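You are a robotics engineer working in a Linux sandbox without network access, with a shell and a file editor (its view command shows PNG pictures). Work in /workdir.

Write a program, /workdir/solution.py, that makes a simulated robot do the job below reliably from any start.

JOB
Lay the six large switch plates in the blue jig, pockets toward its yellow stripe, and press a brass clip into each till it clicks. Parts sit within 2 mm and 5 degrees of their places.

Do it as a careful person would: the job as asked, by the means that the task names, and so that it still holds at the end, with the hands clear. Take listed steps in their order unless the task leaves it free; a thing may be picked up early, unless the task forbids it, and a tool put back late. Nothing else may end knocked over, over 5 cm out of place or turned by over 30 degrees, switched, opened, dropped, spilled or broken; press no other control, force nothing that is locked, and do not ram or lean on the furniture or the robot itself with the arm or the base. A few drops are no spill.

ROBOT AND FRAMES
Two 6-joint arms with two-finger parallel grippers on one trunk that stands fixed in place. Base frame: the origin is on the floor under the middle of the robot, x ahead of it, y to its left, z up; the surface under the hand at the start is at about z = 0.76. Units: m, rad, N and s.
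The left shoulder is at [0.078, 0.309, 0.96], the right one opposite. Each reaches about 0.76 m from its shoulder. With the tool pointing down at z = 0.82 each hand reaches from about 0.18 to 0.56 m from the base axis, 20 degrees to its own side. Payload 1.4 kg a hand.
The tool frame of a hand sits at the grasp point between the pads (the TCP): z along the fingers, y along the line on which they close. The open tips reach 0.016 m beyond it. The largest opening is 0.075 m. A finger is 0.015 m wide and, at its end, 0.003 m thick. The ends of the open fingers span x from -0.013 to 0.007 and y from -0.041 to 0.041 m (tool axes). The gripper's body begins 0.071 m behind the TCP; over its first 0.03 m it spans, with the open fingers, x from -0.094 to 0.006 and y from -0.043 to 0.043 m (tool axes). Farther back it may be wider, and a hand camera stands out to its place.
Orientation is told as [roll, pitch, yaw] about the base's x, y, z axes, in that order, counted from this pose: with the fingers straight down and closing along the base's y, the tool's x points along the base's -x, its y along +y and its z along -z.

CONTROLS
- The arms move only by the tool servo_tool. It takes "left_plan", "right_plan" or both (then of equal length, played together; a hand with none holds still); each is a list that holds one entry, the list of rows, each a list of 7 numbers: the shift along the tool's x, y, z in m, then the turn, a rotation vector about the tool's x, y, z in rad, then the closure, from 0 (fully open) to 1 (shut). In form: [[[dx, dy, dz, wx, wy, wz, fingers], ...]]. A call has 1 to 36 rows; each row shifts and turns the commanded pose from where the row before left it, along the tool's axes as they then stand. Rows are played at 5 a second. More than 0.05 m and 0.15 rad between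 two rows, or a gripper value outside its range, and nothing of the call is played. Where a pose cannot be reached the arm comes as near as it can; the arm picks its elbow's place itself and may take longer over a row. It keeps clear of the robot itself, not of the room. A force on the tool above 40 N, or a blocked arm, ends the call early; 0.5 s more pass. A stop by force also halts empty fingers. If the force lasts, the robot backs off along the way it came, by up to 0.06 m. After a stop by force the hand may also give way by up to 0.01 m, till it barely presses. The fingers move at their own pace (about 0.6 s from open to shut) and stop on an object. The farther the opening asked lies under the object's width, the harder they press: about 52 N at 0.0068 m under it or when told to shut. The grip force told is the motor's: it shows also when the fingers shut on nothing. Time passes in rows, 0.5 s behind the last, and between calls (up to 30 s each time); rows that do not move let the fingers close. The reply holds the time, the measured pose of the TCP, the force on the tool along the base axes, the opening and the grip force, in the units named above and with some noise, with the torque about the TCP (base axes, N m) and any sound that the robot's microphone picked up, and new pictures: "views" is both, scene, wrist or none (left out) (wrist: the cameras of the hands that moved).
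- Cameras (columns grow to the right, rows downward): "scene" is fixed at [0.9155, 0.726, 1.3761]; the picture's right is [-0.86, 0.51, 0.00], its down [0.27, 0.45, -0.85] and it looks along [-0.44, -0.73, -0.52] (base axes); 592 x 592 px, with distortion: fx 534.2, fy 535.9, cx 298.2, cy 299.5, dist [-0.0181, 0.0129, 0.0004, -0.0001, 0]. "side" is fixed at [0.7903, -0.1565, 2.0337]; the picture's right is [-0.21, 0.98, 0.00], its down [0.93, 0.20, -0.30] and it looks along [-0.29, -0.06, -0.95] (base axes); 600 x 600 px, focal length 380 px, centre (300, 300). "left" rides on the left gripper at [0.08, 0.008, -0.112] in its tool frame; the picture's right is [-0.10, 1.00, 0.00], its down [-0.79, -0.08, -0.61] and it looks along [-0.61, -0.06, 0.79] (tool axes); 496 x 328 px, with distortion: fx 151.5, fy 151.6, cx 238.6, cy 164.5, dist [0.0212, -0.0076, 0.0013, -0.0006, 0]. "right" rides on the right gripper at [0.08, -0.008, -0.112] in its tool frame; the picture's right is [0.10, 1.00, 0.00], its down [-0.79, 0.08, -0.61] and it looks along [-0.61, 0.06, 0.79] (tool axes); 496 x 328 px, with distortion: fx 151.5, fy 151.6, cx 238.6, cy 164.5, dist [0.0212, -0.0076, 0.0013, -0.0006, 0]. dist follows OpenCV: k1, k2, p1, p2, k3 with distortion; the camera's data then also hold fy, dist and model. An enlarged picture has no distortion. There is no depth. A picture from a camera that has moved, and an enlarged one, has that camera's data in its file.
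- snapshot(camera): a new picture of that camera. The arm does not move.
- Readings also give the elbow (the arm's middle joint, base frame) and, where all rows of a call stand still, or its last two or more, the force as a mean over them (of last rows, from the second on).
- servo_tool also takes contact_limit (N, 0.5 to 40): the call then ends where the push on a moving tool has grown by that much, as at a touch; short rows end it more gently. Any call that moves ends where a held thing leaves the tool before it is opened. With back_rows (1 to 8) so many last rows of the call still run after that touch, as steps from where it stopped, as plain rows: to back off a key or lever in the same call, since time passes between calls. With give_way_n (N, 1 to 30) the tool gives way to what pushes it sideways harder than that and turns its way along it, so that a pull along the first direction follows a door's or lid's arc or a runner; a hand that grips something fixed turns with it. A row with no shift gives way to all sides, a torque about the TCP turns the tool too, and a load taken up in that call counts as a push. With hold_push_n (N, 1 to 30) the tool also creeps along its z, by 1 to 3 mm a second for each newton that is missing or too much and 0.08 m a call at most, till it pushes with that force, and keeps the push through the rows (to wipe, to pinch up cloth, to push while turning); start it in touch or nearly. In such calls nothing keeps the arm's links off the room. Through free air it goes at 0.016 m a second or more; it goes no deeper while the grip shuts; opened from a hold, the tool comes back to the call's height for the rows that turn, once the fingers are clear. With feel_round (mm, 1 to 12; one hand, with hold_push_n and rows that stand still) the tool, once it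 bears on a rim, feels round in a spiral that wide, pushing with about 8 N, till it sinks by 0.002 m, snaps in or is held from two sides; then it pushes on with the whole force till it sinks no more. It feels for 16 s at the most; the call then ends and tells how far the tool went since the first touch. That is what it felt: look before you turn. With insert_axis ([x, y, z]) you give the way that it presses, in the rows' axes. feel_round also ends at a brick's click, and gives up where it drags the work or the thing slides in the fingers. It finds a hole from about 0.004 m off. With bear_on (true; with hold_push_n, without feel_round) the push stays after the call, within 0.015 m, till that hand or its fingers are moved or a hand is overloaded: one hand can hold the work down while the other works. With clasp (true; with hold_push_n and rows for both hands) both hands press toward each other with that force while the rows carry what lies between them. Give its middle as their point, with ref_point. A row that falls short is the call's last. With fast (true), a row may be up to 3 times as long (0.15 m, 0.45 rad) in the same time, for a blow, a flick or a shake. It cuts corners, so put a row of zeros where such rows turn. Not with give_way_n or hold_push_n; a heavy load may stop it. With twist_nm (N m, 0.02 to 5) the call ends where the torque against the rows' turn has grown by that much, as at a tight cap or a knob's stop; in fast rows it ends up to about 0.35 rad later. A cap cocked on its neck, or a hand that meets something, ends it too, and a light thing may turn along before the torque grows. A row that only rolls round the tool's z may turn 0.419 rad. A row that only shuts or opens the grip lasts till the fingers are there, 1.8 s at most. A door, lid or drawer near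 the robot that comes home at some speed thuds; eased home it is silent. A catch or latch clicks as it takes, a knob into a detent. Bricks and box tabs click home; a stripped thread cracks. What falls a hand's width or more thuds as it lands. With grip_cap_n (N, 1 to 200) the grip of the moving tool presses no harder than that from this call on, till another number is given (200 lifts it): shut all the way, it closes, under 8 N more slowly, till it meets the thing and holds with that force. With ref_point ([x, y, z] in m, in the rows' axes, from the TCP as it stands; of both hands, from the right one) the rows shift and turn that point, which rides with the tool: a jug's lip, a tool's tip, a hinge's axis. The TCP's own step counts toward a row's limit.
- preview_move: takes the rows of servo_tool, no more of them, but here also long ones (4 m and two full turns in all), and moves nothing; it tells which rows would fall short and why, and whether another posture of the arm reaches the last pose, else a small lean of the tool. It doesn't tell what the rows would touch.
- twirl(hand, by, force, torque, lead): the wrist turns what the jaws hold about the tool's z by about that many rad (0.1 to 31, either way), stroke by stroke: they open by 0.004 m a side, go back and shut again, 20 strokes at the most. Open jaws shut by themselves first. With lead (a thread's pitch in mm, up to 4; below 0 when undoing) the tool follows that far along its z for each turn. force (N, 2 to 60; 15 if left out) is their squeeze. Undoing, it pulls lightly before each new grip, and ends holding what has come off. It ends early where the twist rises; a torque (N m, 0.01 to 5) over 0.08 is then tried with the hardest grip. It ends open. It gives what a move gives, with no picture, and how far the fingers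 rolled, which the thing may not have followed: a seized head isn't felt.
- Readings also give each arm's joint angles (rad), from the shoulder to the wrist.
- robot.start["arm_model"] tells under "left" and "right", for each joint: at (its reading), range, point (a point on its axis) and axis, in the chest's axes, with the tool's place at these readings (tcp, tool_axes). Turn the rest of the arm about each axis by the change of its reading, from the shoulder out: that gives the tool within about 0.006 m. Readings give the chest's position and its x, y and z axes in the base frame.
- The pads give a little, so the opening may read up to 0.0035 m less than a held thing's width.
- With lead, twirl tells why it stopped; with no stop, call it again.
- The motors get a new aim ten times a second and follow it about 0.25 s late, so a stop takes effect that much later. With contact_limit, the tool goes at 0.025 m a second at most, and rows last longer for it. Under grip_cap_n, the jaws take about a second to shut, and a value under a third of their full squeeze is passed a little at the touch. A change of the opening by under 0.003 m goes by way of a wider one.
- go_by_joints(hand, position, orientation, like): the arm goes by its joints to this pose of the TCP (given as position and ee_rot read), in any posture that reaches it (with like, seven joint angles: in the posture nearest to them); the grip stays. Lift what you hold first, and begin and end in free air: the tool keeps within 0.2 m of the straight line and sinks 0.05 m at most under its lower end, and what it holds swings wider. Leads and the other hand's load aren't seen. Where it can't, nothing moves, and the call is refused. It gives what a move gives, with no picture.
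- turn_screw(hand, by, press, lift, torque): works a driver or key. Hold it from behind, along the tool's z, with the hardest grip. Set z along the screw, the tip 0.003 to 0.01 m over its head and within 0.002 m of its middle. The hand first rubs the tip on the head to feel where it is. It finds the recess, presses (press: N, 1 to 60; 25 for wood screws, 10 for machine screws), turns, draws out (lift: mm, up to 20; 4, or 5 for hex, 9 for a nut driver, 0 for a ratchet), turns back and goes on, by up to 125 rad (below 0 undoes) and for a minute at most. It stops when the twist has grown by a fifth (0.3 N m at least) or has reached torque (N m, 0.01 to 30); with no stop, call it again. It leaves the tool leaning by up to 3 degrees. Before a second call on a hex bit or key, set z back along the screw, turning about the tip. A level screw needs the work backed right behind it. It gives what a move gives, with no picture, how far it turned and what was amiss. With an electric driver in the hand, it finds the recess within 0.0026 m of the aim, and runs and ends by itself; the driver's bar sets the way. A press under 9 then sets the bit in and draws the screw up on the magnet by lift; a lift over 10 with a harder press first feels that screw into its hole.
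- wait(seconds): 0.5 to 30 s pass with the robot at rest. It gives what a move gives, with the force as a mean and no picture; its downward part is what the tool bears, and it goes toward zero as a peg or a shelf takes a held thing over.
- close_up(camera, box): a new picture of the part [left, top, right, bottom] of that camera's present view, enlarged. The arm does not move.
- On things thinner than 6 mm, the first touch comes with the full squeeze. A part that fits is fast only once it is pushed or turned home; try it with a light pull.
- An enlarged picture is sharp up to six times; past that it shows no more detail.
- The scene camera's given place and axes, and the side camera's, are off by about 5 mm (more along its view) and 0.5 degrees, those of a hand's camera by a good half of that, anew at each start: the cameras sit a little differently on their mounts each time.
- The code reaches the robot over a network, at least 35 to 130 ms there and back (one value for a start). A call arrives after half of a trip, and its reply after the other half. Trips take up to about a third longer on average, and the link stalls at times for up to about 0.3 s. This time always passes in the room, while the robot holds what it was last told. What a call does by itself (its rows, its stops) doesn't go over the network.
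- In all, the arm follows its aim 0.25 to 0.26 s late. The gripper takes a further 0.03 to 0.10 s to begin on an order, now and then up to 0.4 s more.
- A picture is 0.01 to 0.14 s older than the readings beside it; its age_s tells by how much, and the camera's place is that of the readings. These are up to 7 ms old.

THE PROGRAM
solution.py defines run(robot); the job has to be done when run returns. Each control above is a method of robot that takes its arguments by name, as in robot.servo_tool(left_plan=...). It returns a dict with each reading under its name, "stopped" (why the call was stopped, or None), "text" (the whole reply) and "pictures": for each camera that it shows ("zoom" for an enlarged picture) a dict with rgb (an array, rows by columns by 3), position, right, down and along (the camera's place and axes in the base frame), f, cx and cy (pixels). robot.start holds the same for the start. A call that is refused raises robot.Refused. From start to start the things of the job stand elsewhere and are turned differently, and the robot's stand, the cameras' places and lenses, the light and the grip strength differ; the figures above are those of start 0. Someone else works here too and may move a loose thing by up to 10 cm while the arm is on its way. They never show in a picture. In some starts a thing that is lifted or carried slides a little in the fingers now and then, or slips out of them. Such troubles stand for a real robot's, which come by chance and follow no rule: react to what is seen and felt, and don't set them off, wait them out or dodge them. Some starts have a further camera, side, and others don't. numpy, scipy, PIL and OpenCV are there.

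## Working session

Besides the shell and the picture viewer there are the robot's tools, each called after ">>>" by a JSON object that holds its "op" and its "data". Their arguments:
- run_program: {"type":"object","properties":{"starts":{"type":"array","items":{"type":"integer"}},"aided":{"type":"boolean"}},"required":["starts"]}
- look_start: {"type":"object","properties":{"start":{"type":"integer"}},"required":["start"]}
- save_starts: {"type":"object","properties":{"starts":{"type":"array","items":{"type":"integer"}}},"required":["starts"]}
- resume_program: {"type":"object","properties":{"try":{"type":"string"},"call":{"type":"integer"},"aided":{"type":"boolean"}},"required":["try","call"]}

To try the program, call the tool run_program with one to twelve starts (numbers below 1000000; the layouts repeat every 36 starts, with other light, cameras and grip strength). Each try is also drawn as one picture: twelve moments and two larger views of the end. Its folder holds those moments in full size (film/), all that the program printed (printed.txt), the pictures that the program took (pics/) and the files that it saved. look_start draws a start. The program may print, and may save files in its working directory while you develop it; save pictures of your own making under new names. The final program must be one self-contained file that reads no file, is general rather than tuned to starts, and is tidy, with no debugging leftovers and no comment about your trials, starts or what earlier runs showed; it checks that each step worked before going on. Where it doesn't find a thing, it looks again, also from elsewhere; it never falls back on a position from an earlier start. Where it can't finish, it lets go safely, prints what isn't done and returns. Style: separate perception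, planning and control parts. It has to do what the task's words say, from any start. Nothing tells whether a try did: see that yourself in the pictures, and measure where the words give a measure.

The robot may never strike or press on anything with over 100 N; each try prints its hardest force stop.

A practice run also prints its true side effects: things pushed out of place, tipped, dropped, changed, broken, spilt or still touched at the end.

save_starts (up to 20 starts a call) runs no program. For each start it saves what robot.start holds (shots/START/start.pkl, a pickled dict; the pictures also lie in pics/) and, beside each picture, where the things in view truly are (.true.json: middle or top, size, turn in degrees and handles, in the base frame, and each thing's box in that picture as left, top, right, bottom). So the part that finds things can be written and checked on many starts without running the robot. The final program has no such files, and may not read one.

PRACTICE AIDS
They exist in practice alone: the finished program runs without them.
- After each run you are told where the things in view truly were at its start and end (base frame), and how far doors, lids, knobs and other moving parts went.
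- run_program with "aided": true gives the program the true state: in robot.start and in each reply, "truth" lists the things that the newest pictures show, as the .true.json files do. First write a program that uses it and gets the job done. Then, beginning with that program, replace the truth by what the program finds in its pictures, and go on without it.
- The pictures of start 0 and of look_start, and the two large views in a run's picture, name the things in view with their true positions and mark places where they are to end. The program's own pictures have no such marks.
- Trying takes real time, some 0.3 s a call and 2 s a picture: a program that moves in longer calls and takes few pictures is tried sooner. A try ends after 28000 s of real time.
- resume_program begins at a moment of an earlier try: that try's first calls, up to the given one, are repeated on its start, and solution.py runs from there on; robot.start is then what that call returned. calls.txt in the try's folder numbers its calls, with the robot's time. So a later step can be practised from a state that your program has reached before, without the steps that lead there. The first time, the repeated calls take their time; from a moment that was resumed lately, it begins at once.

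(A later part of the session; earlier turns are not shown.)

```bash
cd /workdir; cat src/c_plan.py
```

```text
# ======================================================================
# Planning
# ======================================================================

def park_joints(side):
    return np.array([0.75 * side, 0.1, 0.0, -0.15, 0.0, 0.0])


def view_pose(model, point, yaw, tilt, span, angle=18 * DEG, roll=0.0):
    """Tool pose whose camera is `span` from a point and sees it `angle` off the tool's z.

    The fingertips are 30 degrees off; points at smaller angles are clear of them.
    """
    rotation = hand_rotation(yaw, tilt, roll)
    sight = rotation @ (-np.sin(angle), 0, np.cos(angle))
    return make_pose(np.asarray(point) - span * sight - rotation @ model.mount[:3, 3], rotation)


def lowest_point(model, tool):
    """Height above the table of the fingertips or the camera, whichever is lower."""
    tip, camera = carry(tool, [(0, 0, TIP_Z), model.mount[:3, 3]])[:, 2]
    return min(tip, camera - 0.02) - TABLE_Z


def clear_of_trunk(model, tool):
    return all(x > 0.16 or abs(y) > 0.42 for x, y, _ in carry(tool, [model.mount[:3, 3], ArmModel.TOOL]))


def plan_view(model, point, span, tilt=0.0, turn=0.0, roll=0.0, angle=18 * DEG, clearance=0.04):
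    """A pose that views the point much as asked and that the arm reaches, or None."""
    for more_span, more_tilt in itertools.product((0, 0.04, 0.08, 0.14, 0.2), np.arange(0, 45, 5) * DEG):
        if tilt + more_tilt < 42 * DEG:
            pose = view_pose(model, point, model.bearing(point) + turn, tilt + more_tilt, span + more_span, angle, roll)
            out = np.hypot(*(pose[:2, 3] - model.base[:2]))
            if model.slack(pose) > 0.05 and lowest_point(model, pose) > clearance and out > 0.2 and clear_of_trunk(model, pose):
                return pose
    return None


def plan_lift(model, pose, height):
    """The pose `height` higher, drawn in toward the shoulder as far as the arm needs."""
    inward = rot_z(model.bearing(pose[:3, 3])) @ (-1, 0, 0)
    options = [make_pose(inward * pull) @ raised(pose, height) for pull in np.arange(0, 0.1, 0.002)]
    return next((option for option in options if model.slack(option) > 0), max(options, key=model.slack))


def survey_points(model, shift=0.0):
    """Places on the table that together cover one arm's reach; `shift` moves them between those."""
    rings = ((0.3, (-50, -18, 14, 45)), (0.41, (42, 18, -6, -30)), (0.52, (-28, -8, 12, 32)), (0.64, (26, 10, -6, -22)))
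    return [model.base * (1, 1, 0) + rot_z(-model.side * (bearing + 10 * shift) * DEG) @ (out + 0.05 * shift, 0, TABLE_Z)
            for out, bearings in rings for bearing in bearings]


def points_round(place):
    """Places to look at for a part that may have been moved."""
    return [place + rot_z(quarter * np.pi / 2) @ (0.075, 0, 0) for quarter in range(4)]


def points_along(start, end):
    """Places to look at for a part that left the fingers on the way between two others."""
    return list(np.linspace(start, end, int(np.linalg.norm(end - start) / 0.07) + 2))


@dataclass(eq=False)
class Part:
    """A loose part where it was last seen, whether it lies askew, and the grasps that failed on it."""
    kind: Kind
    pose: np.ndarray
    askew: bool = False
    failed: list = field(default_factory=list)

    @property
    def hopeless(self):
        return len(self.failed) >= 8

    @property
    def foot(self):
        return lying_frame(self.pose, self.kind.size)[0]

    @property
    def size(self):
        return lying_frame(self.pose, self.kind.size)[1]


class Obstacles:
    """Boxes to keep clear of, each given by the pose of its foot and its size."""

    def __init__(self, boxes):
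        self.frames = np.array([inverse(pose @ make_pose((0, 0, size[2] / 2))) for pose, size in boxes])
        self.halves = np.array([size / 2 for _, size in boxes])

    def room(self, points):
        """Least distance of some points from the boxes; below 0 inside one."""
        local = np.einsum("bij,pj->pbi", self.frames[:, :3, :3], points) + self.frames[:, :3, 3]
        return (np.abs(local) - self.halves).max(2).min()


GAPS = np.array([8, 6, 4.5, 3.5, 2.5]) * MM
TILTS = np.arange(0, 49, 3) * DEG
SEATING_TILTS = TILTS[:8]
RIGHTING_TILTS = np.array([44, -25]) * DEG


@dataclass
class Grasp:
    """A way to hold a box of some size: the hand faces `quarter` right angles from its x axis."""
    size: np.ndarray
    quarter: int
    tilt: float
    ahead: float = 0.0
    deep: bool = False
    gap: float = GAPS[0]

    @property
    def width(self):
        return self.size[1 - self.quarter % 2]

    @property
    def height(self):
        """Height of the fingertips above the foot; unless deep, they stay clear of a seat's rim."""
        return 3.5 * MM if self.deep else self.size[2] - 4.8 * MM

    @property
    def hold(self):
        """The tool's pose in the frame of the foot."""
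        back = TIP_FRONT * min(1 - self.tilt / (45 * DEG), 1)
        height = self.height + (TIP_FRONT - TIP_BACK) * max(-np.sin(self.tilt), 0)
        corner = rot_z(self.quarter * np.pi / 2) @ (self.ahead - back, 0, height)
        rotation = hand_rotation(self.quarter * np.pi / 2, self.tilt)
        return make_pose(corner - rotation @ (TIP_FRONT, 0, TIP_Z), rotation)

    @property
    def outline(self):
        """Points on the opened fingers, the gripper's body and the camera, in the tool frame."""
        fingers = [(x, side * (self.width / 2 + y), z) for z, thickness, back in FINGER_SECTIONS[:3]
                   for x in np.linspace(back, TIP_FRONT, 4) for y in (0, self.gap + thickness) for side in (-1, 1)]
        return np.r_[fingers, grid((-94, 6), (-43, 43), [-71]), grid([95], (-25, 0, 25), [-98])]


@dataclass
class Move:
    """One arm takes a part to its seat in a slot or, with no slot, to a spot on the table.

    `goal` is the part's pose in the seat, or else the tool's pose at the spot.
    """
    cost: float
    model: ArmModel
    part: Part
    grasp: Grasp
    goal: np.ndarray
    slot: int = None


def plan_glide(model, tool, gap=GAPS[0]):
    """A far and a near pose from which the hand glides down and outward to `tool`.

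    On that way no joint stands still or turns back, so that their friction is predictable.
    """
    outward = rot_z(model.bearing(tool[:3, 3]))
    return [make_pose(outward @ offset) @ tool for offset in ((-0.016, 0.005 * model.side, 0.024), (-0.4 * gap, 0, 0.009))]


def strain(model, tool):
    """The cost of working at a pose: a straight elbow makes the arm coarse, and the trunk cramps it."""
    if model.slack(tool) < 0.02 or not clear_of_trunk(model, tool) or model.slack(plan_glide(model, tool)[0]) < 0:
        return np.inf
    x, y, _ = carry(tool, ArmModel.TOOL)
    cramp = max(min(0.25 - x, 0.25 - abs(y)), 0)
    return (min(model.motors(tool)[2] + 0.4, 0) / 0.3) ** 2 + (cramp / 0.02) ** 2


def tilt_cost(tilt):
    return (tilt / 0.3) ** 2 + 0.3 * (tilt > 0)


def fit_fingers(grasp, tool, obstacles):
    """Open a grasp as wide as its surroundings allow; gives the cost of the narrowness."""
    for grasp.gap in GAPS:
        lack = max(2 * MM - obstacles.room(carry(tool, grasp.outline)), 0)
        if not lack:
            break
    return (GAPS[0] - grasp.gap) / (3 * MM) + lack / (0.3 * MM)


def plan_grasps(model, part, obstacles):
    """The grasps that an arm can make on a part, each with its cost, the cheapest first."""
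    foot, size, options = part.foot, part.size, []
    if np.hypot(*(foot[:2, 3] - model.base[:2])) > model.REACH:
        return options
    for quarter, shift, deep in itertools.product(range(4), (0, -1, 1, -2, 2), {False, part.askew}):
        for tilt in TILTS:
            grasp = Grasp(size, quarter, tilt, shift * size[quarter % 2] / 7, deep or tilt > SEATING_TILTS[-1])
            tool = foot @ grasp.hold
            effort = strain(model, tool)
            if effort < np.inf:
                lowest = tool if part.askew else raised(tool, 2.1 * MM - grasp.height)
                cost = effort + tilt_cost(tilt) + fit_fingers(grasp, lowest, obstacles) + 0.8 * abs(shift)
                cost += 0.5 * (quarter % 2) + 2 * (part.askew and not deep) + 3 * part.failed.count((model.side, quarter))
                options.append((cost, grasp))
                if tilt >= SEATING_TILTS[-1] and effort < 1:
                    break
    return sorted(options, key=lambda option: option[0])


def seating_cost(model, kind, grasp, jig, slot):
    """The cost of putting a part held like this in a slot, and the pose in which it would sit."""
    seat = jig @ seat_pose(kind, slot)
    seats = [seat @ make_pose(rotation=rot_z(turn)) for turn in np.arange(0, 6, kind.period)]
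    effort, seat = min(((strain(model, seat @ grasp.hold), seat) for seat in seats), key=lambda pair: pair[0])
    return 2 * effort if effort < 2.3 and grasp.tilt <= SEATING_TILTS[-1] else np.inf, seat


def plan_seating(model, part, grasps, jig, slot):
    """The cheapest move that takes a part straight to a slot, or None."""
    best = None
    for cost, grasp in grasps:
        if best and cost >= best.cost:
            break
        if grasp.tilt <= SEATING_TILTS[-1]:
            more, seat = seating_cost(model, part.kind, grasp, jig, slot)
            if cost + more < (best.cost if best else np.inf):
                best = Move(cost + more, model, part, grasp, seat, slot)
    return best


def seating_holds(models, kind, jig, slot):
    """The cheapest holds with which a slot can be served, each as cost, arm and hold."""
    holds = []
    for model, quarter in itertools.product(models, range(4)):
        grasps = [Grasp(kind.size, quarter, tilt) for tilt in SEATING_TILTS]
        holds.append(min(((tilt_cost(grasp.tilt) + seating_cost(model, kind, grasp, jig, slot)[0], model, grasp.hold)
                          for grasp in grasps), key=lambda hold: hold[0]))
    return [hold for hold in holds if hold[0] < min(cost for cost, _, _ in holds) + 2.5]


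def plan_push(models, seat):
    """The arm and the tool pose with which shut fingertips rest on the clip in a seat."""
    grasps = [Grasp(CLIP.size, quarter, tilt, 2 * MM) for quarter in range(4) for tilt in SEATING_TILTS]
    pushes = [(model, raised(seat @ grasp.hold, CLIP.size[2] - grasp.height), grasp.tilt)
              for model in models for grasp in grasps]
    return min(pushes, key=lambda push: strain(*push[:2]) + tilt_cost(push[2]))[:2]


def free_spots(kind, obstacles, clutter, jig):
    """Places near the jig where a part can be put down and taken up again at any angle."""
    radius = np.hypot(*kind.size[:2]) / 2 + 0.02
    disc = np.array([(x, y, 5 * MM) for x, y in itertools.product(np.linspace(-radius, radius, 17), repeat=2)
                     if np.hypot(x, y) <= radius])
    spots = grid(np.arange(260, 600, 20), np.arange(-420, 421, 20), [0]) + (0, jig[1, 3], TABLE_Z)
    return [spot for spot in spots if clutter.at(spot + disc) < 0.012 and obstacles.room(spot + disc) > 0]


def plan_spot(model, tool, hold, spots, next_holds, toward):
    """The tool pose that puts down a part now held at `tool` where one of the next holds can take over, or None."""
    facing = np.arctan2(-hold[0, 1], hold[1, 1])
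    spots = sorted(spots, key=lambda spot: np.linalg.norm(spot - tool[:3, 3]) + np.linalg.norm(spot - toward))
    for limit in (0.6, 2.3):
        for spot, turn in itertools.product(spots, np.array([0, 30, -30, 60, -60, 90, -90]) * DEG):
            goal = make_pose(spot, rot_z(model.bearing(spot) + turn - facing))
            if (strain(model, goal @ hold) < limit and any(strain(other, goal @ then) < limit for _, other, then in next_holds)
                    and all(model.slack(step) > -0.01 and clear_of_trunk(model, step)
                            for step in plan_carry(model, tool, goal @ hold, 0.028))):
                return goal @ hold
    return None


def plan_staging(model, part, grasps, spots, next_holds, toward):
    """The cheapest move of a part to a free spot from where one of the next holds can take over."""
    tried = set()
    for cost, grasp in grasps:
        if grasp.quarter not in tried and cost < grasps[0][0] + 3:
            tried.add(grasp.quarter)
            goal = plan_spot(model, part.foot @ grasp.hold, grasp.hold, spots, next_holds, toward)
            if goal is not None:
                return Move(cost, model, part, grasp, goal)
    return None


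def upright_holds(models, size):
    return [(0.0, model, Grasp(size, quarter, 0).hold) for model in models for quarter in range(4)]


def righting_grasps(part):
    """Pairs of a grasp and a hold at release that roll a tipped part toward its foot."""
    top = part.foot[:3, :3].T @ part.pose[:3, 2]
    for quarter, tilts in itertools.product(range(4), (RIGHTING_TILTS, RIGHTING_TILTS[::-1])):
        toward = top @ rot_z(quarter * np.pi / 2)[:, 0] * np.sign(tilts[0])
        if toward < -0.5 or top[2] < -0.5 and quarter % 2:
            yield Grasp(part.size, quarter, tilts[0], deep=True), Grasp(part.size, quarter, tilts[1], deep=True).hold


def plan_rescue(models, part, obstacles, spots):
    """A move that takes a part that lies askew to a free spot, rolling it over if it has tipped; or None."""
    place, righting = part.pose[:3, 3], list(righting_grasps(part))
    for (grasp, release), model in itertools.product(righting, models):
        tool = part.foot @ grasp.hold
        if strain(model, tool) + fit_fingers(grasp, tool, obstacles) + 2 * len(part.failed) < 3:
            goal = plan_spot(model, tool, release, spots, upright_holds(models, part.size), place)
            if goal is not None:
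                return Move(0.0, model, part, grasp, goal)
    next_holds = [(0.0, model, grasp.hold) for model in models for grasp, _ in righting]
    moves = [plan_staging(model, part, plan_grasps(model, part, obstacles), spots,
                          next_holds or upright_holds(models, part.size), place) for model in models]
    return min(filter(None, moves), key=lambda move: move.cost, default=None)


def plan_move(models, grasps, slots, jig, spots):
    """The next move, given for each part the grasps of each arm; None if no part can be moved."""
    parts = [part for part in grasps if any(grasps[part].values())]
    if not parts:
        return None
    kind = parts[0].kind
    holds = [seating_holds(models, kind, jig, slot) for slot in slots]
    direct, costs = {}, np.zeros((len(parts), len(slots)))
    for (i, part), (j, slot) in itertools.product(enumerate(parts), enumerate(slots)):
        moves = filter(None, (plan_seating(model, part, grasps[part][model], jig, slot) for model in models))
        direct[i, j] = min(moves, key=lambda move: move.cost, default=None)
        staged = min((options[0][0] + then + (5 if model is taker else 6 + 4 * options[0][1].tilt)
                      for model, options in grasps[part].items() if options for then, taker, _ in holds[j]), default=100)
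        if direct[i, j] and direct[i, j].cost > staged:
            direct[i, j] = None
        costs[i, j] = (direct[i, j].cost if direct[i, j] else staged) + distance(part.pose, jig @ slot_pose(slot))

    for i, j in sorted(zip(*linear_sum_assignment(costs)), key=lambda pair: costs[pair]):
        if direct[i, j]:
            return direct[i, j]
        model, options = min(((m, o) for m, o in grasps[parts[i]].items() if o), key=lambda pair: pair[1][0][0])
        for next_holds in (holds[j], upright_holds(models, kind.size)):
            move = plan_staging(model, parts[i], options, spots, next_holds, (jig @ slot_pose(slots[j]))[:3, 3])
            if move:
                return move
    return None


def squared(held, quarter):
    """A part's pose in the tool frame once the closing fingers have centred and squared it."""
    across = held[:3, 1 - quarter % 2]
    turn = Rotation.from_rotvec(np.cross(across * np.sign(across[1]), (0, 1, 0))).as_matrix()
    return make_pose(held[:3, 3] * (1, 0, 1), turn @ held[:3, :3])


def plan_carry(model, start, goal, height):
    """Tool poses that lift a held part, take it across level, and end `height` over the goal."""
    turns = [model.motors(pose) for pose in (start, goal)]
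    sweep = (turns[1] - turns[0]) @ (1, 0, 0, 0, 0, 1)
    sweep += wrapped(np.arctan2(*goal[1::-1, 1]) - np.arctan2(*start[1::-1, 1]) - sweep)
    unturned = make_pose(goal[:3, 3], rot_z(-sweep) @ goal[:3, :3])
    rest = Rotation.from_matrix(unturned[:3, :3] @ start[:3, :3].T).as_rotvec()
    count = int(max(distance(start, goal) / 0.022, abs(sweep) / 0.12)) + 1
    way = []
    for share in np.linspace(0, 1, count + 1):
        place = start[:3, 3] + share * (goal[:3, 3] - start[:3, 3])
        rotation = rot_z(share * sweep) @ Rotation.from_rotvec(share * rest).as_matrix() @ start[:3, :3]
        way.append(plan_lift(model, make_pose((*place[:2], goal[2, 3]), rotation), height))
    return way


def plan_insertions(model, kind, seat, held):
    """Ways to seat a held part, as lists of tool poses, the easiest for the arm first.

    The arm is too coarse to hit the seat outright.  So one corner of the part dips
    into it, is drawn against both walls, and the part is then levelled there.
    """
    pull, level = (15, -0.4) if kind is PLATE else (9, 0)
    stages = np.array([(4.5, 4, 1), (4.5, -9, 1), (-pull, -9, 1), (-pull, -9, 0.25), (-2, -10, level)])
    ways = []
    for signs in np.array(list(itertools.product((-1, 1), repeat=2))):
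        corner = np.r_[signs * kind.size[:2] / 2, 0]
        dip = 3.2 * MM / kind.size[1::-1] * signs[::-1] * (-1, 1)
        way = []
        for inward, height, share in stages:
            pose = nudged(seat, (0, 0, 0, *dip * share, 0))
            aim = corner + np.r_[-signs * inward * MM, kind.seat_depth + height * MM]
            way.append(make_pose(carry(seat, aim) - carry(pose, corner)) @ pose @ inverse(held))
        if model.slack(way[0]) > 0 and model.slack(way[-1]) > -0.04:
            ways.append(way)
    return sorted(ways, key=lambda way: -model.motors(way[0])[2])
```

```bash
cd /workdir; cat src/d_ctl.py; sed -n 1,260p src/e_job.py
```

```text
# ======================================================================
# Control of one arm
# ======================================================================

def read_pose(position, angles):
    return make_pose(position, Rotation.from_euler("xyz", angles).as_matrix() @ POINTING_DOWN)


def camera_pose(shot):
    axes = np.column_stack([shot["right"], shot["down"], shot["along"]])
    return make_pose(shot["position"], Rotation.from_matrix(axes).as_matrix())


def between(a, b, step, turn):
    """Poses on the straight way from a to b, ending with b."""
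    change = step_between(a, b)
    count = int(np.ceil(max(np.linalg.norm(change[:3]) / step, np.linalg.norm(change[3:]) / turn, 1e-6)))
    return [nudged(a, change * (i + 1) / count) for i in range(count)]


class Arm:
    """One arm with its hand and camera.  Poses are actual ones unless called nominal."""

    # How far friction makes each joint trail its aim.
    LAG = np.array([3.7, 15.5, 10.0, 10.0, 9.5, 6.8]) * 1e-3
    MOST_ROWS = 36

    def __init__(self, robot, name):
        self.robot, self.name = robot, name
        self.side = 1 if name == "left" else -1
        self.lens = robot.start["pictures"][name]
        self.aim = read_pose(robot.start[name + "_position"], robot.start[name + "_ee_rot"])
        self.model = ArmModel(self.side, inverse(self.aim) @ camera_pose(self.lens))
        self.q, self.play = self.model.solve(self.aim), np.zeros(6)
        self.opening, self.closure = robot.start[name + "_opening"], 0.0
        self.mount_doubt = 8 * MM
        self.trim = np.zeros(3)
        self.lift, self.clicks = 0.0, 0

    @property
    def pose(self):
        return self.model.actual(self.q, self.play)

    @property
    def holding(self):
        return self.closure == 1 and self.opening > 6 * MM

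    def holds(self, width):
        return self.holding and -4.5 * MM < self.opening - width < 1.5 * MM

    @property
    def fingertips(self):
        corners = [(x, side * (self.opening / 2 + 1.5 * MM), TIP_Z) for x in (TIP_FRONT, TIP_BACK) for side in (-1, 1)]
        return carry(self.pose, corners)

    def call(self, control, **arguments):
        try:
            return control(**arguments)
        except self.robot.Refused as refusal:
            raise Setback(f"the robot refused: {refusal}") from refusal

    def read(self, reply):
        q = self.model.solve(read_pose(reply[self.name + "_position"], reply[self.name + "_ee_rot"]))
        self.play = np.clip(self.play + (q - self.q) / 0.004, -1, 1)
        self.q, self.opening, self.lift = q, reply[self.name + "_opening"], reply[self.name + "_force"][2]
        for sound in re.findall("snap|click|pop", str(reply.get("heard"))):
            self.clicks += -1 if sound == "pop" else 1

    def look(self, points, margin=0.0):
        """An enlarged picture that shows these points with some margin round them."""
        camera = self.pose @ self.model.mount
        local = carry(inverse(camera), points)
        depth = np.maximum(local[:, 2:], 0.02)
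        pixels = local[:, :2] / depth * self.lens["f"] + (self.lens["cx"], self.lens["cy"])
        border = margin / depth * self.lens["f"]
        frame = np.array(self.lens["rgb"].shape[1::-1], float)
        low, high = (pixels - border).min(0).clip(0, frame), (pixels + border).max(0).clip(0, frame)
        size = frame * np.clip(((high - low) / frame).max(), 1 / 6, 0.9)
        corner = np.clip((low + high - size) / 2, 0, frame - size)
        shot = self.call(self.robot.close_up, camera=self.name, box=[*map(float, corner), *map(float, corner + size)])
        picture = Picture(shot["pictures"]["zoom"], camera)
        picture.hide_hand(self.pose, self.opening, self.mount_doubt)
        return picture

    def play_rows(self, aims, rest=0):
        """Send the motors through nominal poses, then rest for some rows."""
        steps, last = [], self.aim
        for aim in aims:
            for pose in between(last, aim, 0.048, 0.145):
                steps.append(step_between(last, pose))
                last = pose
        rows = [[*map(float, step), float(self.closure)] for step in steps + [np.zeros(6)] * rest]
        for first in range(0, len(rows), self.MOST_ROWS):
            reply = self.call(self.robot.servo_tool, **{self.name + "_plan": [rows[first:first + self.MOST_ROWS]]})
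            self.read(reply)
            if reply["stopped"] or "out of reach" in reply["text"]:
                self.aim, self.trim = self.model.nominal(self.q), np.zeros(3)
                raise Setback(f"the {self.name} arm stopped: {reply['stopped'] or 'out of reach'}")
        self.aim = last

    def follow(self, joints, rest=1):
        """Go through these motor angles, aiming ahead of each joint by its lag."""
        aims, at = [], self.q
        for q in np.clip(joints, self.model.LOWER_LIMITS, self.model.UPPER_LIMITS):
            aims.append(self.model.nominal(q + self.LAG * np.clip((q - at) / 0.003, -1, 1)))
            at = np.clip(at, q - 0.003, q + 0.003)
        self.play_rows(aims, rest)

    def swing(self, q):
        """Go by the joints, for long moves high above the table."""
        count = int(np.abs(q - self.q) @ (12, 12, 9, 7, 7, 6)) + 1
        self.follow([self.q + (q - self.q) * (i + 1) / count for i in range(count)])

    def travel(self, *poses, step=0.03, rest=1):
        """Go along straight lines through these poses."""
        way, last = [], self.pose
        for pose in poses:
            way += between(last, pose, step, 0.12)
            last = pose
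        self.follow([self.model.motors(pose) for pose in way], rest)

    def rise(self, clearance):
        """Lift the hand that far above the table, drawing it in where the arm is stretched."""
        lack = clearance - lowest_point(self.model, self.pose)
        if lack > 5 * MM:
            self.travel(plan_lift(self.model, self.pose, lack), rest=0)

    def set_opening(self, opening, rest=2):
        self.closure = float(np.clip(1 - opening / FULL_OPENING, 0, 1))
        self.play_rows([], rest)

    def press_home(self):
        """Aim ever deeper until something clicks; the soft joints turn the depth into force."""
        start, clicks = self.model.nominal(self.q), self.clicks
        for depth in np.arange(10, 35, 6) * MM:
            self.play_rows(between(self.aim, raised(start, -depth), 3 * MM, 0.05), rest=1)
            DBG('press', depth=depth, lift=self.lift, z=self.pose[2, 3], clicked=self.clicks > clicks)
            if self.clicks > clicks or self.lift > 30:
                return

    def ease(self):
        """Stop pushing sideways and bear down only lightly, so that the hand stays where it is."""
        self.play_rows(between(self.aim, raised(self.model.nominal(self.q), -8 * MM), 8 * MM, 0.05))

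    def withdraw(self, gap):
        """Glide up from beside a part; that a part which was let go stays behind may stop the arm once."""
        way = plan_glide(self.model, self.pose, gap)[::-1]
        try:
            self.travel(*way, step=5 * MM, rest=0)
        except Setback:
            self.travel(way[-1], step=5 * MM, rest=0)

    def release(self):
        self.ease()
        self.set_opening(self.opening + 12 * MM)
        self.withdraw(3 * MM)

    def set_trim(self, trim):
        """Shift all further aims by so much."""
        trim = np.clip(trim, -7 * MM, 7 * MM)
        self.aim, self.trim = make_pose(self.trim - trim) @ self.aim, trim

    def correct(self, target):
        """Learn from what the hand has missed a pose by."""
        outward = rot_z(self.q[0])
        self.set_trim(self.trim + outward @ ((0.6, 1.0, 0.7) * (outward.T @ (target - self.pose)[:3, 3])))

    def approach(self, target, tolerance, gap=GAPS[0], tries=4):
        """Glide to a pose, again and again until the hand is within `tolerance`; tells whether it is within twice that."""
        far, near = plan_glide(self.model, target, gap)
        trim = self.trim
        for attempt in range(tries):
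            if attempt:
                self.correct(target)
            self.travel(*[near] * (attempt > 0), far, near, target, step=5 * MM)
            DBG('approach', name=self.name, miss=rot_z(-self.model.bearing(target[:3, 3])) @ (target - self.pose)[:3, 3], attempt=attempt, q=self.q, trim=self.trim)
            miss = np.abs((target - self.pose)[:3, 3] / tolerance).max()
            if miss < 1:
                break
        if miss > 2:
            self.set_trim(trim)
        return miss < 2


# ======================================================================
# The job
# ======================================================================

class Bench:
    """What is known of the work place, and the moves of the empty hands that find it out."""

    # Views for calibration: place along the jig toward the arm's side, span, tilt, turn, roll.
    CALIBRATION_VIEWS = ((0.04, 0.30, 0, 0.5, 0.0), (0.05, 0.25, 0, -0.6, 0.15), (0.0, 0.26, 0.5, 0.0, 0.0),
                         (-0.08, 0.25, 0.6, 0.3, 0.0), (-0.03, 0.24, 0.1, 0.9, -0.2), (0.05, 0.22, 0, 1.4, 0.0),
                         (0.06, 0.21, 0, 0.6, 0.0))

    # How far to each side of the jig the hands look for parts.
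    WIDTH = 0.56

    def __init__(self, robot):
        self.arms = [Arm(robot, "left"), Arm(robot, "right")]
        self.models = [arm.model for arm in self.arms]
        self.calibration = Calibration()
        self.clutter = Clutter()
        self.loose = []
        self.seated = {PLATE: set(), CLIP: set()}
        self.leads = {PLATE: [], CLIP: []}
        self.disturbed = set()

    @property
    def jig(self):
        return self.calibration.jig

    @property
    def clicks(self):
        return sum(arm.clicks for arm in self.arms)

    def open_slots(self, kind):
        """The slots that are ready for a part of this kind."""
        return [slot for slot in (SLOTS if kind is PLATE else sorted(self.seated[PLATE])) if slot not in self.seated[kind]]

    def stock(self, kind):
        """The loose parts of a kind that are worth trying, the least tried first."""
        return sorted((part for part in self.loose if part.kind is kind and not part.hopeless), key=lambda part: len(part.failed))

    def missing(self, kind):
        return len(SLOTS) - len(self.seated[kind]) - len(self.stock(kind))

    def undone(self):
        lacking = [f"slot {slot + 1} lacks its {kind.name}" for kind in self.seated for slot in SLOTS
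                   if slot not in self.seated[kind]]
        return lacking + ["not all clips have clicked"] * (self.clicks < len(self.seated[CLIP]))

    def arm_of(self, model):
        return next(arm for arm in self.arms if arm.model is model)

    def nearest_arm(self, point):
        return min(self.arms, key=lambda arm: np.linalg.norm(point - arm.model.base))

    def within_reach(self, point):
        near = np.hypot(*(point - self.nearest_arm(point).model.base)[:2]) < ArmModel.REACH
        return near and abs(point[1] - self.jig[1, 3]) < self.WIDTH + 0.05

    def free_spots(self, kind):
        return free_spots(kind, self.obstacles(), self.clutter, self.jig)

    def obstacles(self, but=None):
        table = min(TABLE_Z, carry(but.pose, but.kind.corners)[:, 2].min()) if but else TABLE_Z
        boxes = [(make_pose((0, 0, table - 0.1)), np.array([4, 4, 0.1])), (raised(self.jig, -JIG_SIZE[2]), JIG_SIZE)]
        boxes += [(self.jig @ seat_pose(kind, slot), kind.size) for kind in self.seated for slot in self.seated[kind]]
        return Obstacles(boxes + [(part.pose, part.kind.size) for part in self.loose if part is not but])

    def park(self, arm):
        if arm.holding:
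            arm.release()
        if np.abs(arm.q - park_joints(arm.side)).max() > 0.1:
            arm.rise(0.08)
            arm.swing(park_joints(arm.side))

    def fly(self, arm, pose):
        """Take an empty hand to a pose above the things on the table, with the other arm out of the way."""
        for other in self.arms:
            if other is not arm:
                self.park(other)
        q = arm.model.motors(pose)
        for clearance in (0.04, 0.06, 0.09, 0.12):
            arm.rise(clearance)
            way = [arm.model.actual(arm.q + (q - arm.q) * share) for share in np.linspace(0.1, 0.9, 9)]
            if min(lowest_point(arm.model, step) for step in way) > 0.034:
                break
        arm.swing(q)

    def find_jig(self, arm):
        for x, y in ((0.42, 0.0), (0.42, 0.12), (0.42, -0.12), (0.55, 0.0), (0.34, 0.0)):
            point = np.array([x, y, TABLE_Z])
            pose = plan_view(arm.model, point, 0.34, turn=0.3 * arm.side, clearance=0.12)
            if pose is not None:
                self.fly(arm, pose)
                picture = arm.look([point], 0.22)
                fit = find_jig(picture)
                DBG('findjig', picture=picture, fit=fit, edges=jig_edges())
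                if fit:
                    self.calibration.add_jig(arm.model, arm.q, arm.play, picture, fit.pose)
                    self.calibration.solve([arm.model])
                    return
        raise Setback("the jig is not to be seen")

    def view_jig(self, arm):
        known = len(self.calibration.jig_views[arm.model]) > 2
        picture = arm.look(carry(self.jig, JIG_CORNERS), 0.015 if known else 0.05)
        fit = fit_jig(picture, self.jig)
        DBG('jig', picture=picture, fit=fit, edges=jig_edges())
        if fit.score > 0.8 and fit.seen > 0.4:
            self.calibration.add_jig(arm.model, arm.q, arm.play, picture, fit.pose)
            self.calibration.solve([arm.model])

    def view_fingertips(self, arm):
        """Look at the fingertips with the jig's blue face behind them."""
        for along, back in ((0.04, 0.008), (0.02, 0.0), (0.05, 0.016), (0.0, 0.008)):
            point = carry(self.jig, (-back, along * arm.side, 0))
            poses = [view_pose(arm.model, point, yaw_of(self.jig), tilt, 0.195, 30 * DEG) for tilt in (0, 0.15, 0.3)]
            self.fly(arm, next((pose for pose in poses if arm.model.slack(pose) > 0.02), poses[-1]))
            self.view_jig(arm)
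            views = []
            for opening in (0.02, 0.062):
                arm.set_opening(opening, rest=4)
                picture = arm.look(carry(arm.pose, fingertip_points(arm.opening)), 0.012)
                pixels = find_fingertips(picture, self.jig)
                DBG('tips', picture=picture, pixels=pixels, opening=arm.opening, name=arm.name)
                if pixels is not None:
                    views.append((arm.opening, picture, pixels))
            if len(views) == 2:
                for view in views:
                    self.calibration.add_tips(arm.model, *view)
                self.calibration.solve([arm.model])
                if np.abs(self.calibration.misses(arm.model, self.jig)[-2:]).max() < 4:
                    arm.mount_doubt = 0.4 * MM
                    return
                self.calibration.tip_views[arm.model].clear()
        raise Setback(f"the {arm.name} camera does not show its fingertips")

    def touch_jig(self, arm):
        """Rest the fingertips on the jig on both sides of a slot, to learn how far they reach."""
        rest = self.jig @ make_pose((0, 1.5 * SLOT_PITCH * arm.side, TIP_Z), hand_rotation(0))
        if strain(arm.model, rest) > 4:
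            return
        arm.closure = 1 - (SLOT_PITCH - 3 * MM) / FULL_OPENING
        self.fly(arm, plan_lift(arm.model, rest, 0.045))
        arm.approach(raised(rest, 3 * MM), 3 * MM)
        arm.travel(raised(rest, -6 * MM), step=2 * MM)
        picture = arm.look(carry(rest, [(0, 0, TIP_Z)]), 0.07)
        fit = track_jig(picture, self.jig, ())
        DBG('touch', picture=picture, fit=fit, edges=jig_edges(), tip=carry(inverse(fit.pose) @ arm.pose, (0, 0, TIP_Z)), by_model=carry(inverse(self.jig) @ arm.pose, (0, 0, TIP_Z)), lift=arm.lift)
        if fit.score > 0.8 and arm.pose[2, 3] > rest[2, 3] - 4 * MM:
            self.calibration.add_jig(arm.model, arm.q, arm.play, picture, fit.pose)
            self.calibration.add_touch(arm.model, picture, fit.pose)
        arm.closure = 0.0
        arm.rise(0.04)

    def calibrate(self):
        """Learn the jig's place, and where each hand and its camera truly are."""
        for arm in self.arms:
            self.find_jig(arm)
            for number, (along, span, tilt, turn, roll) in enumerate(self.CALIBRATION_VIEWS):
                if number == 3:
                    self.view_fingertips(arm)
                point = carry(self.jig, (0, along * arm.side, 0))
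                pose = plan_view(arm.model, point, span, tilt, turn * arm.side, roll * arm.side)
                if pose is not None:
                    self.fly(arm, pose)
                    self.view_jig(arm)
            self.touch_jig(arm)
            self.calibration.solve(self.models[:self.arms.index(arm) + 1])
        DBG('cal', jig=self.jig, errors=[a.model.errors for a in self.arms], misses=[[round(float(abs(x).max()), 1) for x in self.calibration.misses(a.model, self.jig)] for a in self.arms])

    def note(self, kind, fit):
        """Bring the list of loose parts up to date with a fit; gives the part, or None if it is fast in a plate."""
        if kind is CLIP and self.clicks > len(self.seated[CLIP]):
            for slot in self.open_slots(CLIP):
                if distance(fit.pose, self.jig @ seat_pose(CLIP, slot)) < 6 * MM:
                    self.seated[CLIP].add(slot)
                    return None
            if any(part.kind is PLATE and distance(fit.pose, part.pose @ CLIP_IN_PLATE) < 8 * MM for part in self.loose):
                return None
        part = next((p for p in self.loose if p.kind is kind and distance(p.pose, fit.pose) < 0.9 * kind.size[1]), None)
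        if part is None:
            part = Part(kind, fit.pose)
            self.loose.append(part)
        part.pose, part.askew = fit.pose if fit.askew else levelled(fit.pose, part.pose, kind.period), fit.askew
        return part

    def view(self, arm, point, span, margin, **view):
        """A picture of a place from `span` away, or None if the arm has no way to take it."""
        pose = plan_view(arm.model, point, span, **view)
        if pose is None:
            return None
        arm.closure = 0.0
        self.fly(arm, pose)
        return arm.look([point], margin)

    def examine(self, arm, point, close=False, askew=None, **view):
        """Look at the table round a point and give the loose parts there; those of the kind `askew` may lie anyhow."""
        point = np.r_[point[0], np.clip(point[1], self.jig[1, 3] - self.WIDTH, self.jig[1, 3] + self.WIDTH), TABLE_Z]
        span, margin, half = (0.22, 0.055, 0.05) if close else (0.3, 0.09, 0.14)
        picture = self.view(arm, point, span, margin, **view)
        if picture is None:
            return []
        jig = self.sight_jig(picture)
        seen = [self.note(kind, fit) for kind, filled in self.seated.items() if len(filled) < len(SLOTS)
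                for fit in find_parts(picture, kind, point[:2], half, jig, filled, kind is askew)
                if self.within_reach(fit.pose[:3, 3])]
        seen = list(filter(None, seen))
        self.clutter.add(picture, [carry(part.pose, part.kind.corners) for part in seen])
        DBG('examine', picture=picture, point=point, askew=askew, close=close, seated={k.name: set(v) for k, v in self.seated.items()}, fits=[dict(kind=p.kind.name, pose=p.pose, score=p.askew, seen=0) for p in seen])
        return seen

    def survey(self):
        for arm in reversed(self.arms):
            for point in survey_points(arm.model):
                self.examine(arm, point)

    def lose(self, kind, way, askew):
        """Note that a part is somewhere along a way or near its end, and whether it may lie askew."""
        self.leads[kind] = way[::-1] + points_round(way[-1])
        if askew:
            self.disturbed.add(kind)

    def scan(self, point, askew, attempt):
        """Look round a point from afar, at each attempt from another side; gives the loose parts there."""
        return self.examine(self.nearest_arm(point), point, askew=askew, turn=0.4 * ((attempt + 1) % 3 - 1))

    def search(self, kind, attempt):
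        """Follow the leads until no part of a kind is missing."""
        points, self.leads[kind] = self.leads[kind], []
        for point in points:
            self.scan(point, kind if kind in self.disturbed else None, attempt)
            if self.missing(kind) <= 0:
                return

    def search_everywhere(self, kind, attempt):
        self.leads[kind] = list(carry(self.jig, grid([0], (-100, 0, 100), [0])))
        self.leads[kind] += [point for arm in self.arms for point in survey_points(arm.model, (attempt + 2) % 3 - 1)]
        if attempt > 1:
            self.disturbed.add(kind)
        self.search(kind, attempt)

    def clip_solids(self, slots):
        return [carry(self.jig @ seat_pose(CLIP, slot), CLIP.corners) for slot in slots]

    def sight_jig(self, picture, covers=()):
        """The jig's pose as a picture shows it, apart from what some solids cover."""
        return track_jig(picture, self.jig, self.seated[PLATE], [*self.clip_solids(self.seated[CLIP]), *covers]).pose

    def unseated(self, picture, slot, kinds):
        """Those of some kinds that a picture does not show in their seats in a slot."""
        clips = self.clip_solids(self.seated[CLIP] | {slot} if self.clicks else ())
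        jig = self.sight_jig(picture, clips + [carry(self.jig @ slot_pose(slot), PLATE.corners)])
        DBG('check', slot=slot)
        return [kind for kind in kinds if not (plate_sits(picture, jig @ slot_pose(slot), clips) if kind is PLATE else
                                               clip_sits(picture, jig @ seat_pose(CLIP, slot)))]

    def check(self, slot, kinds):
```

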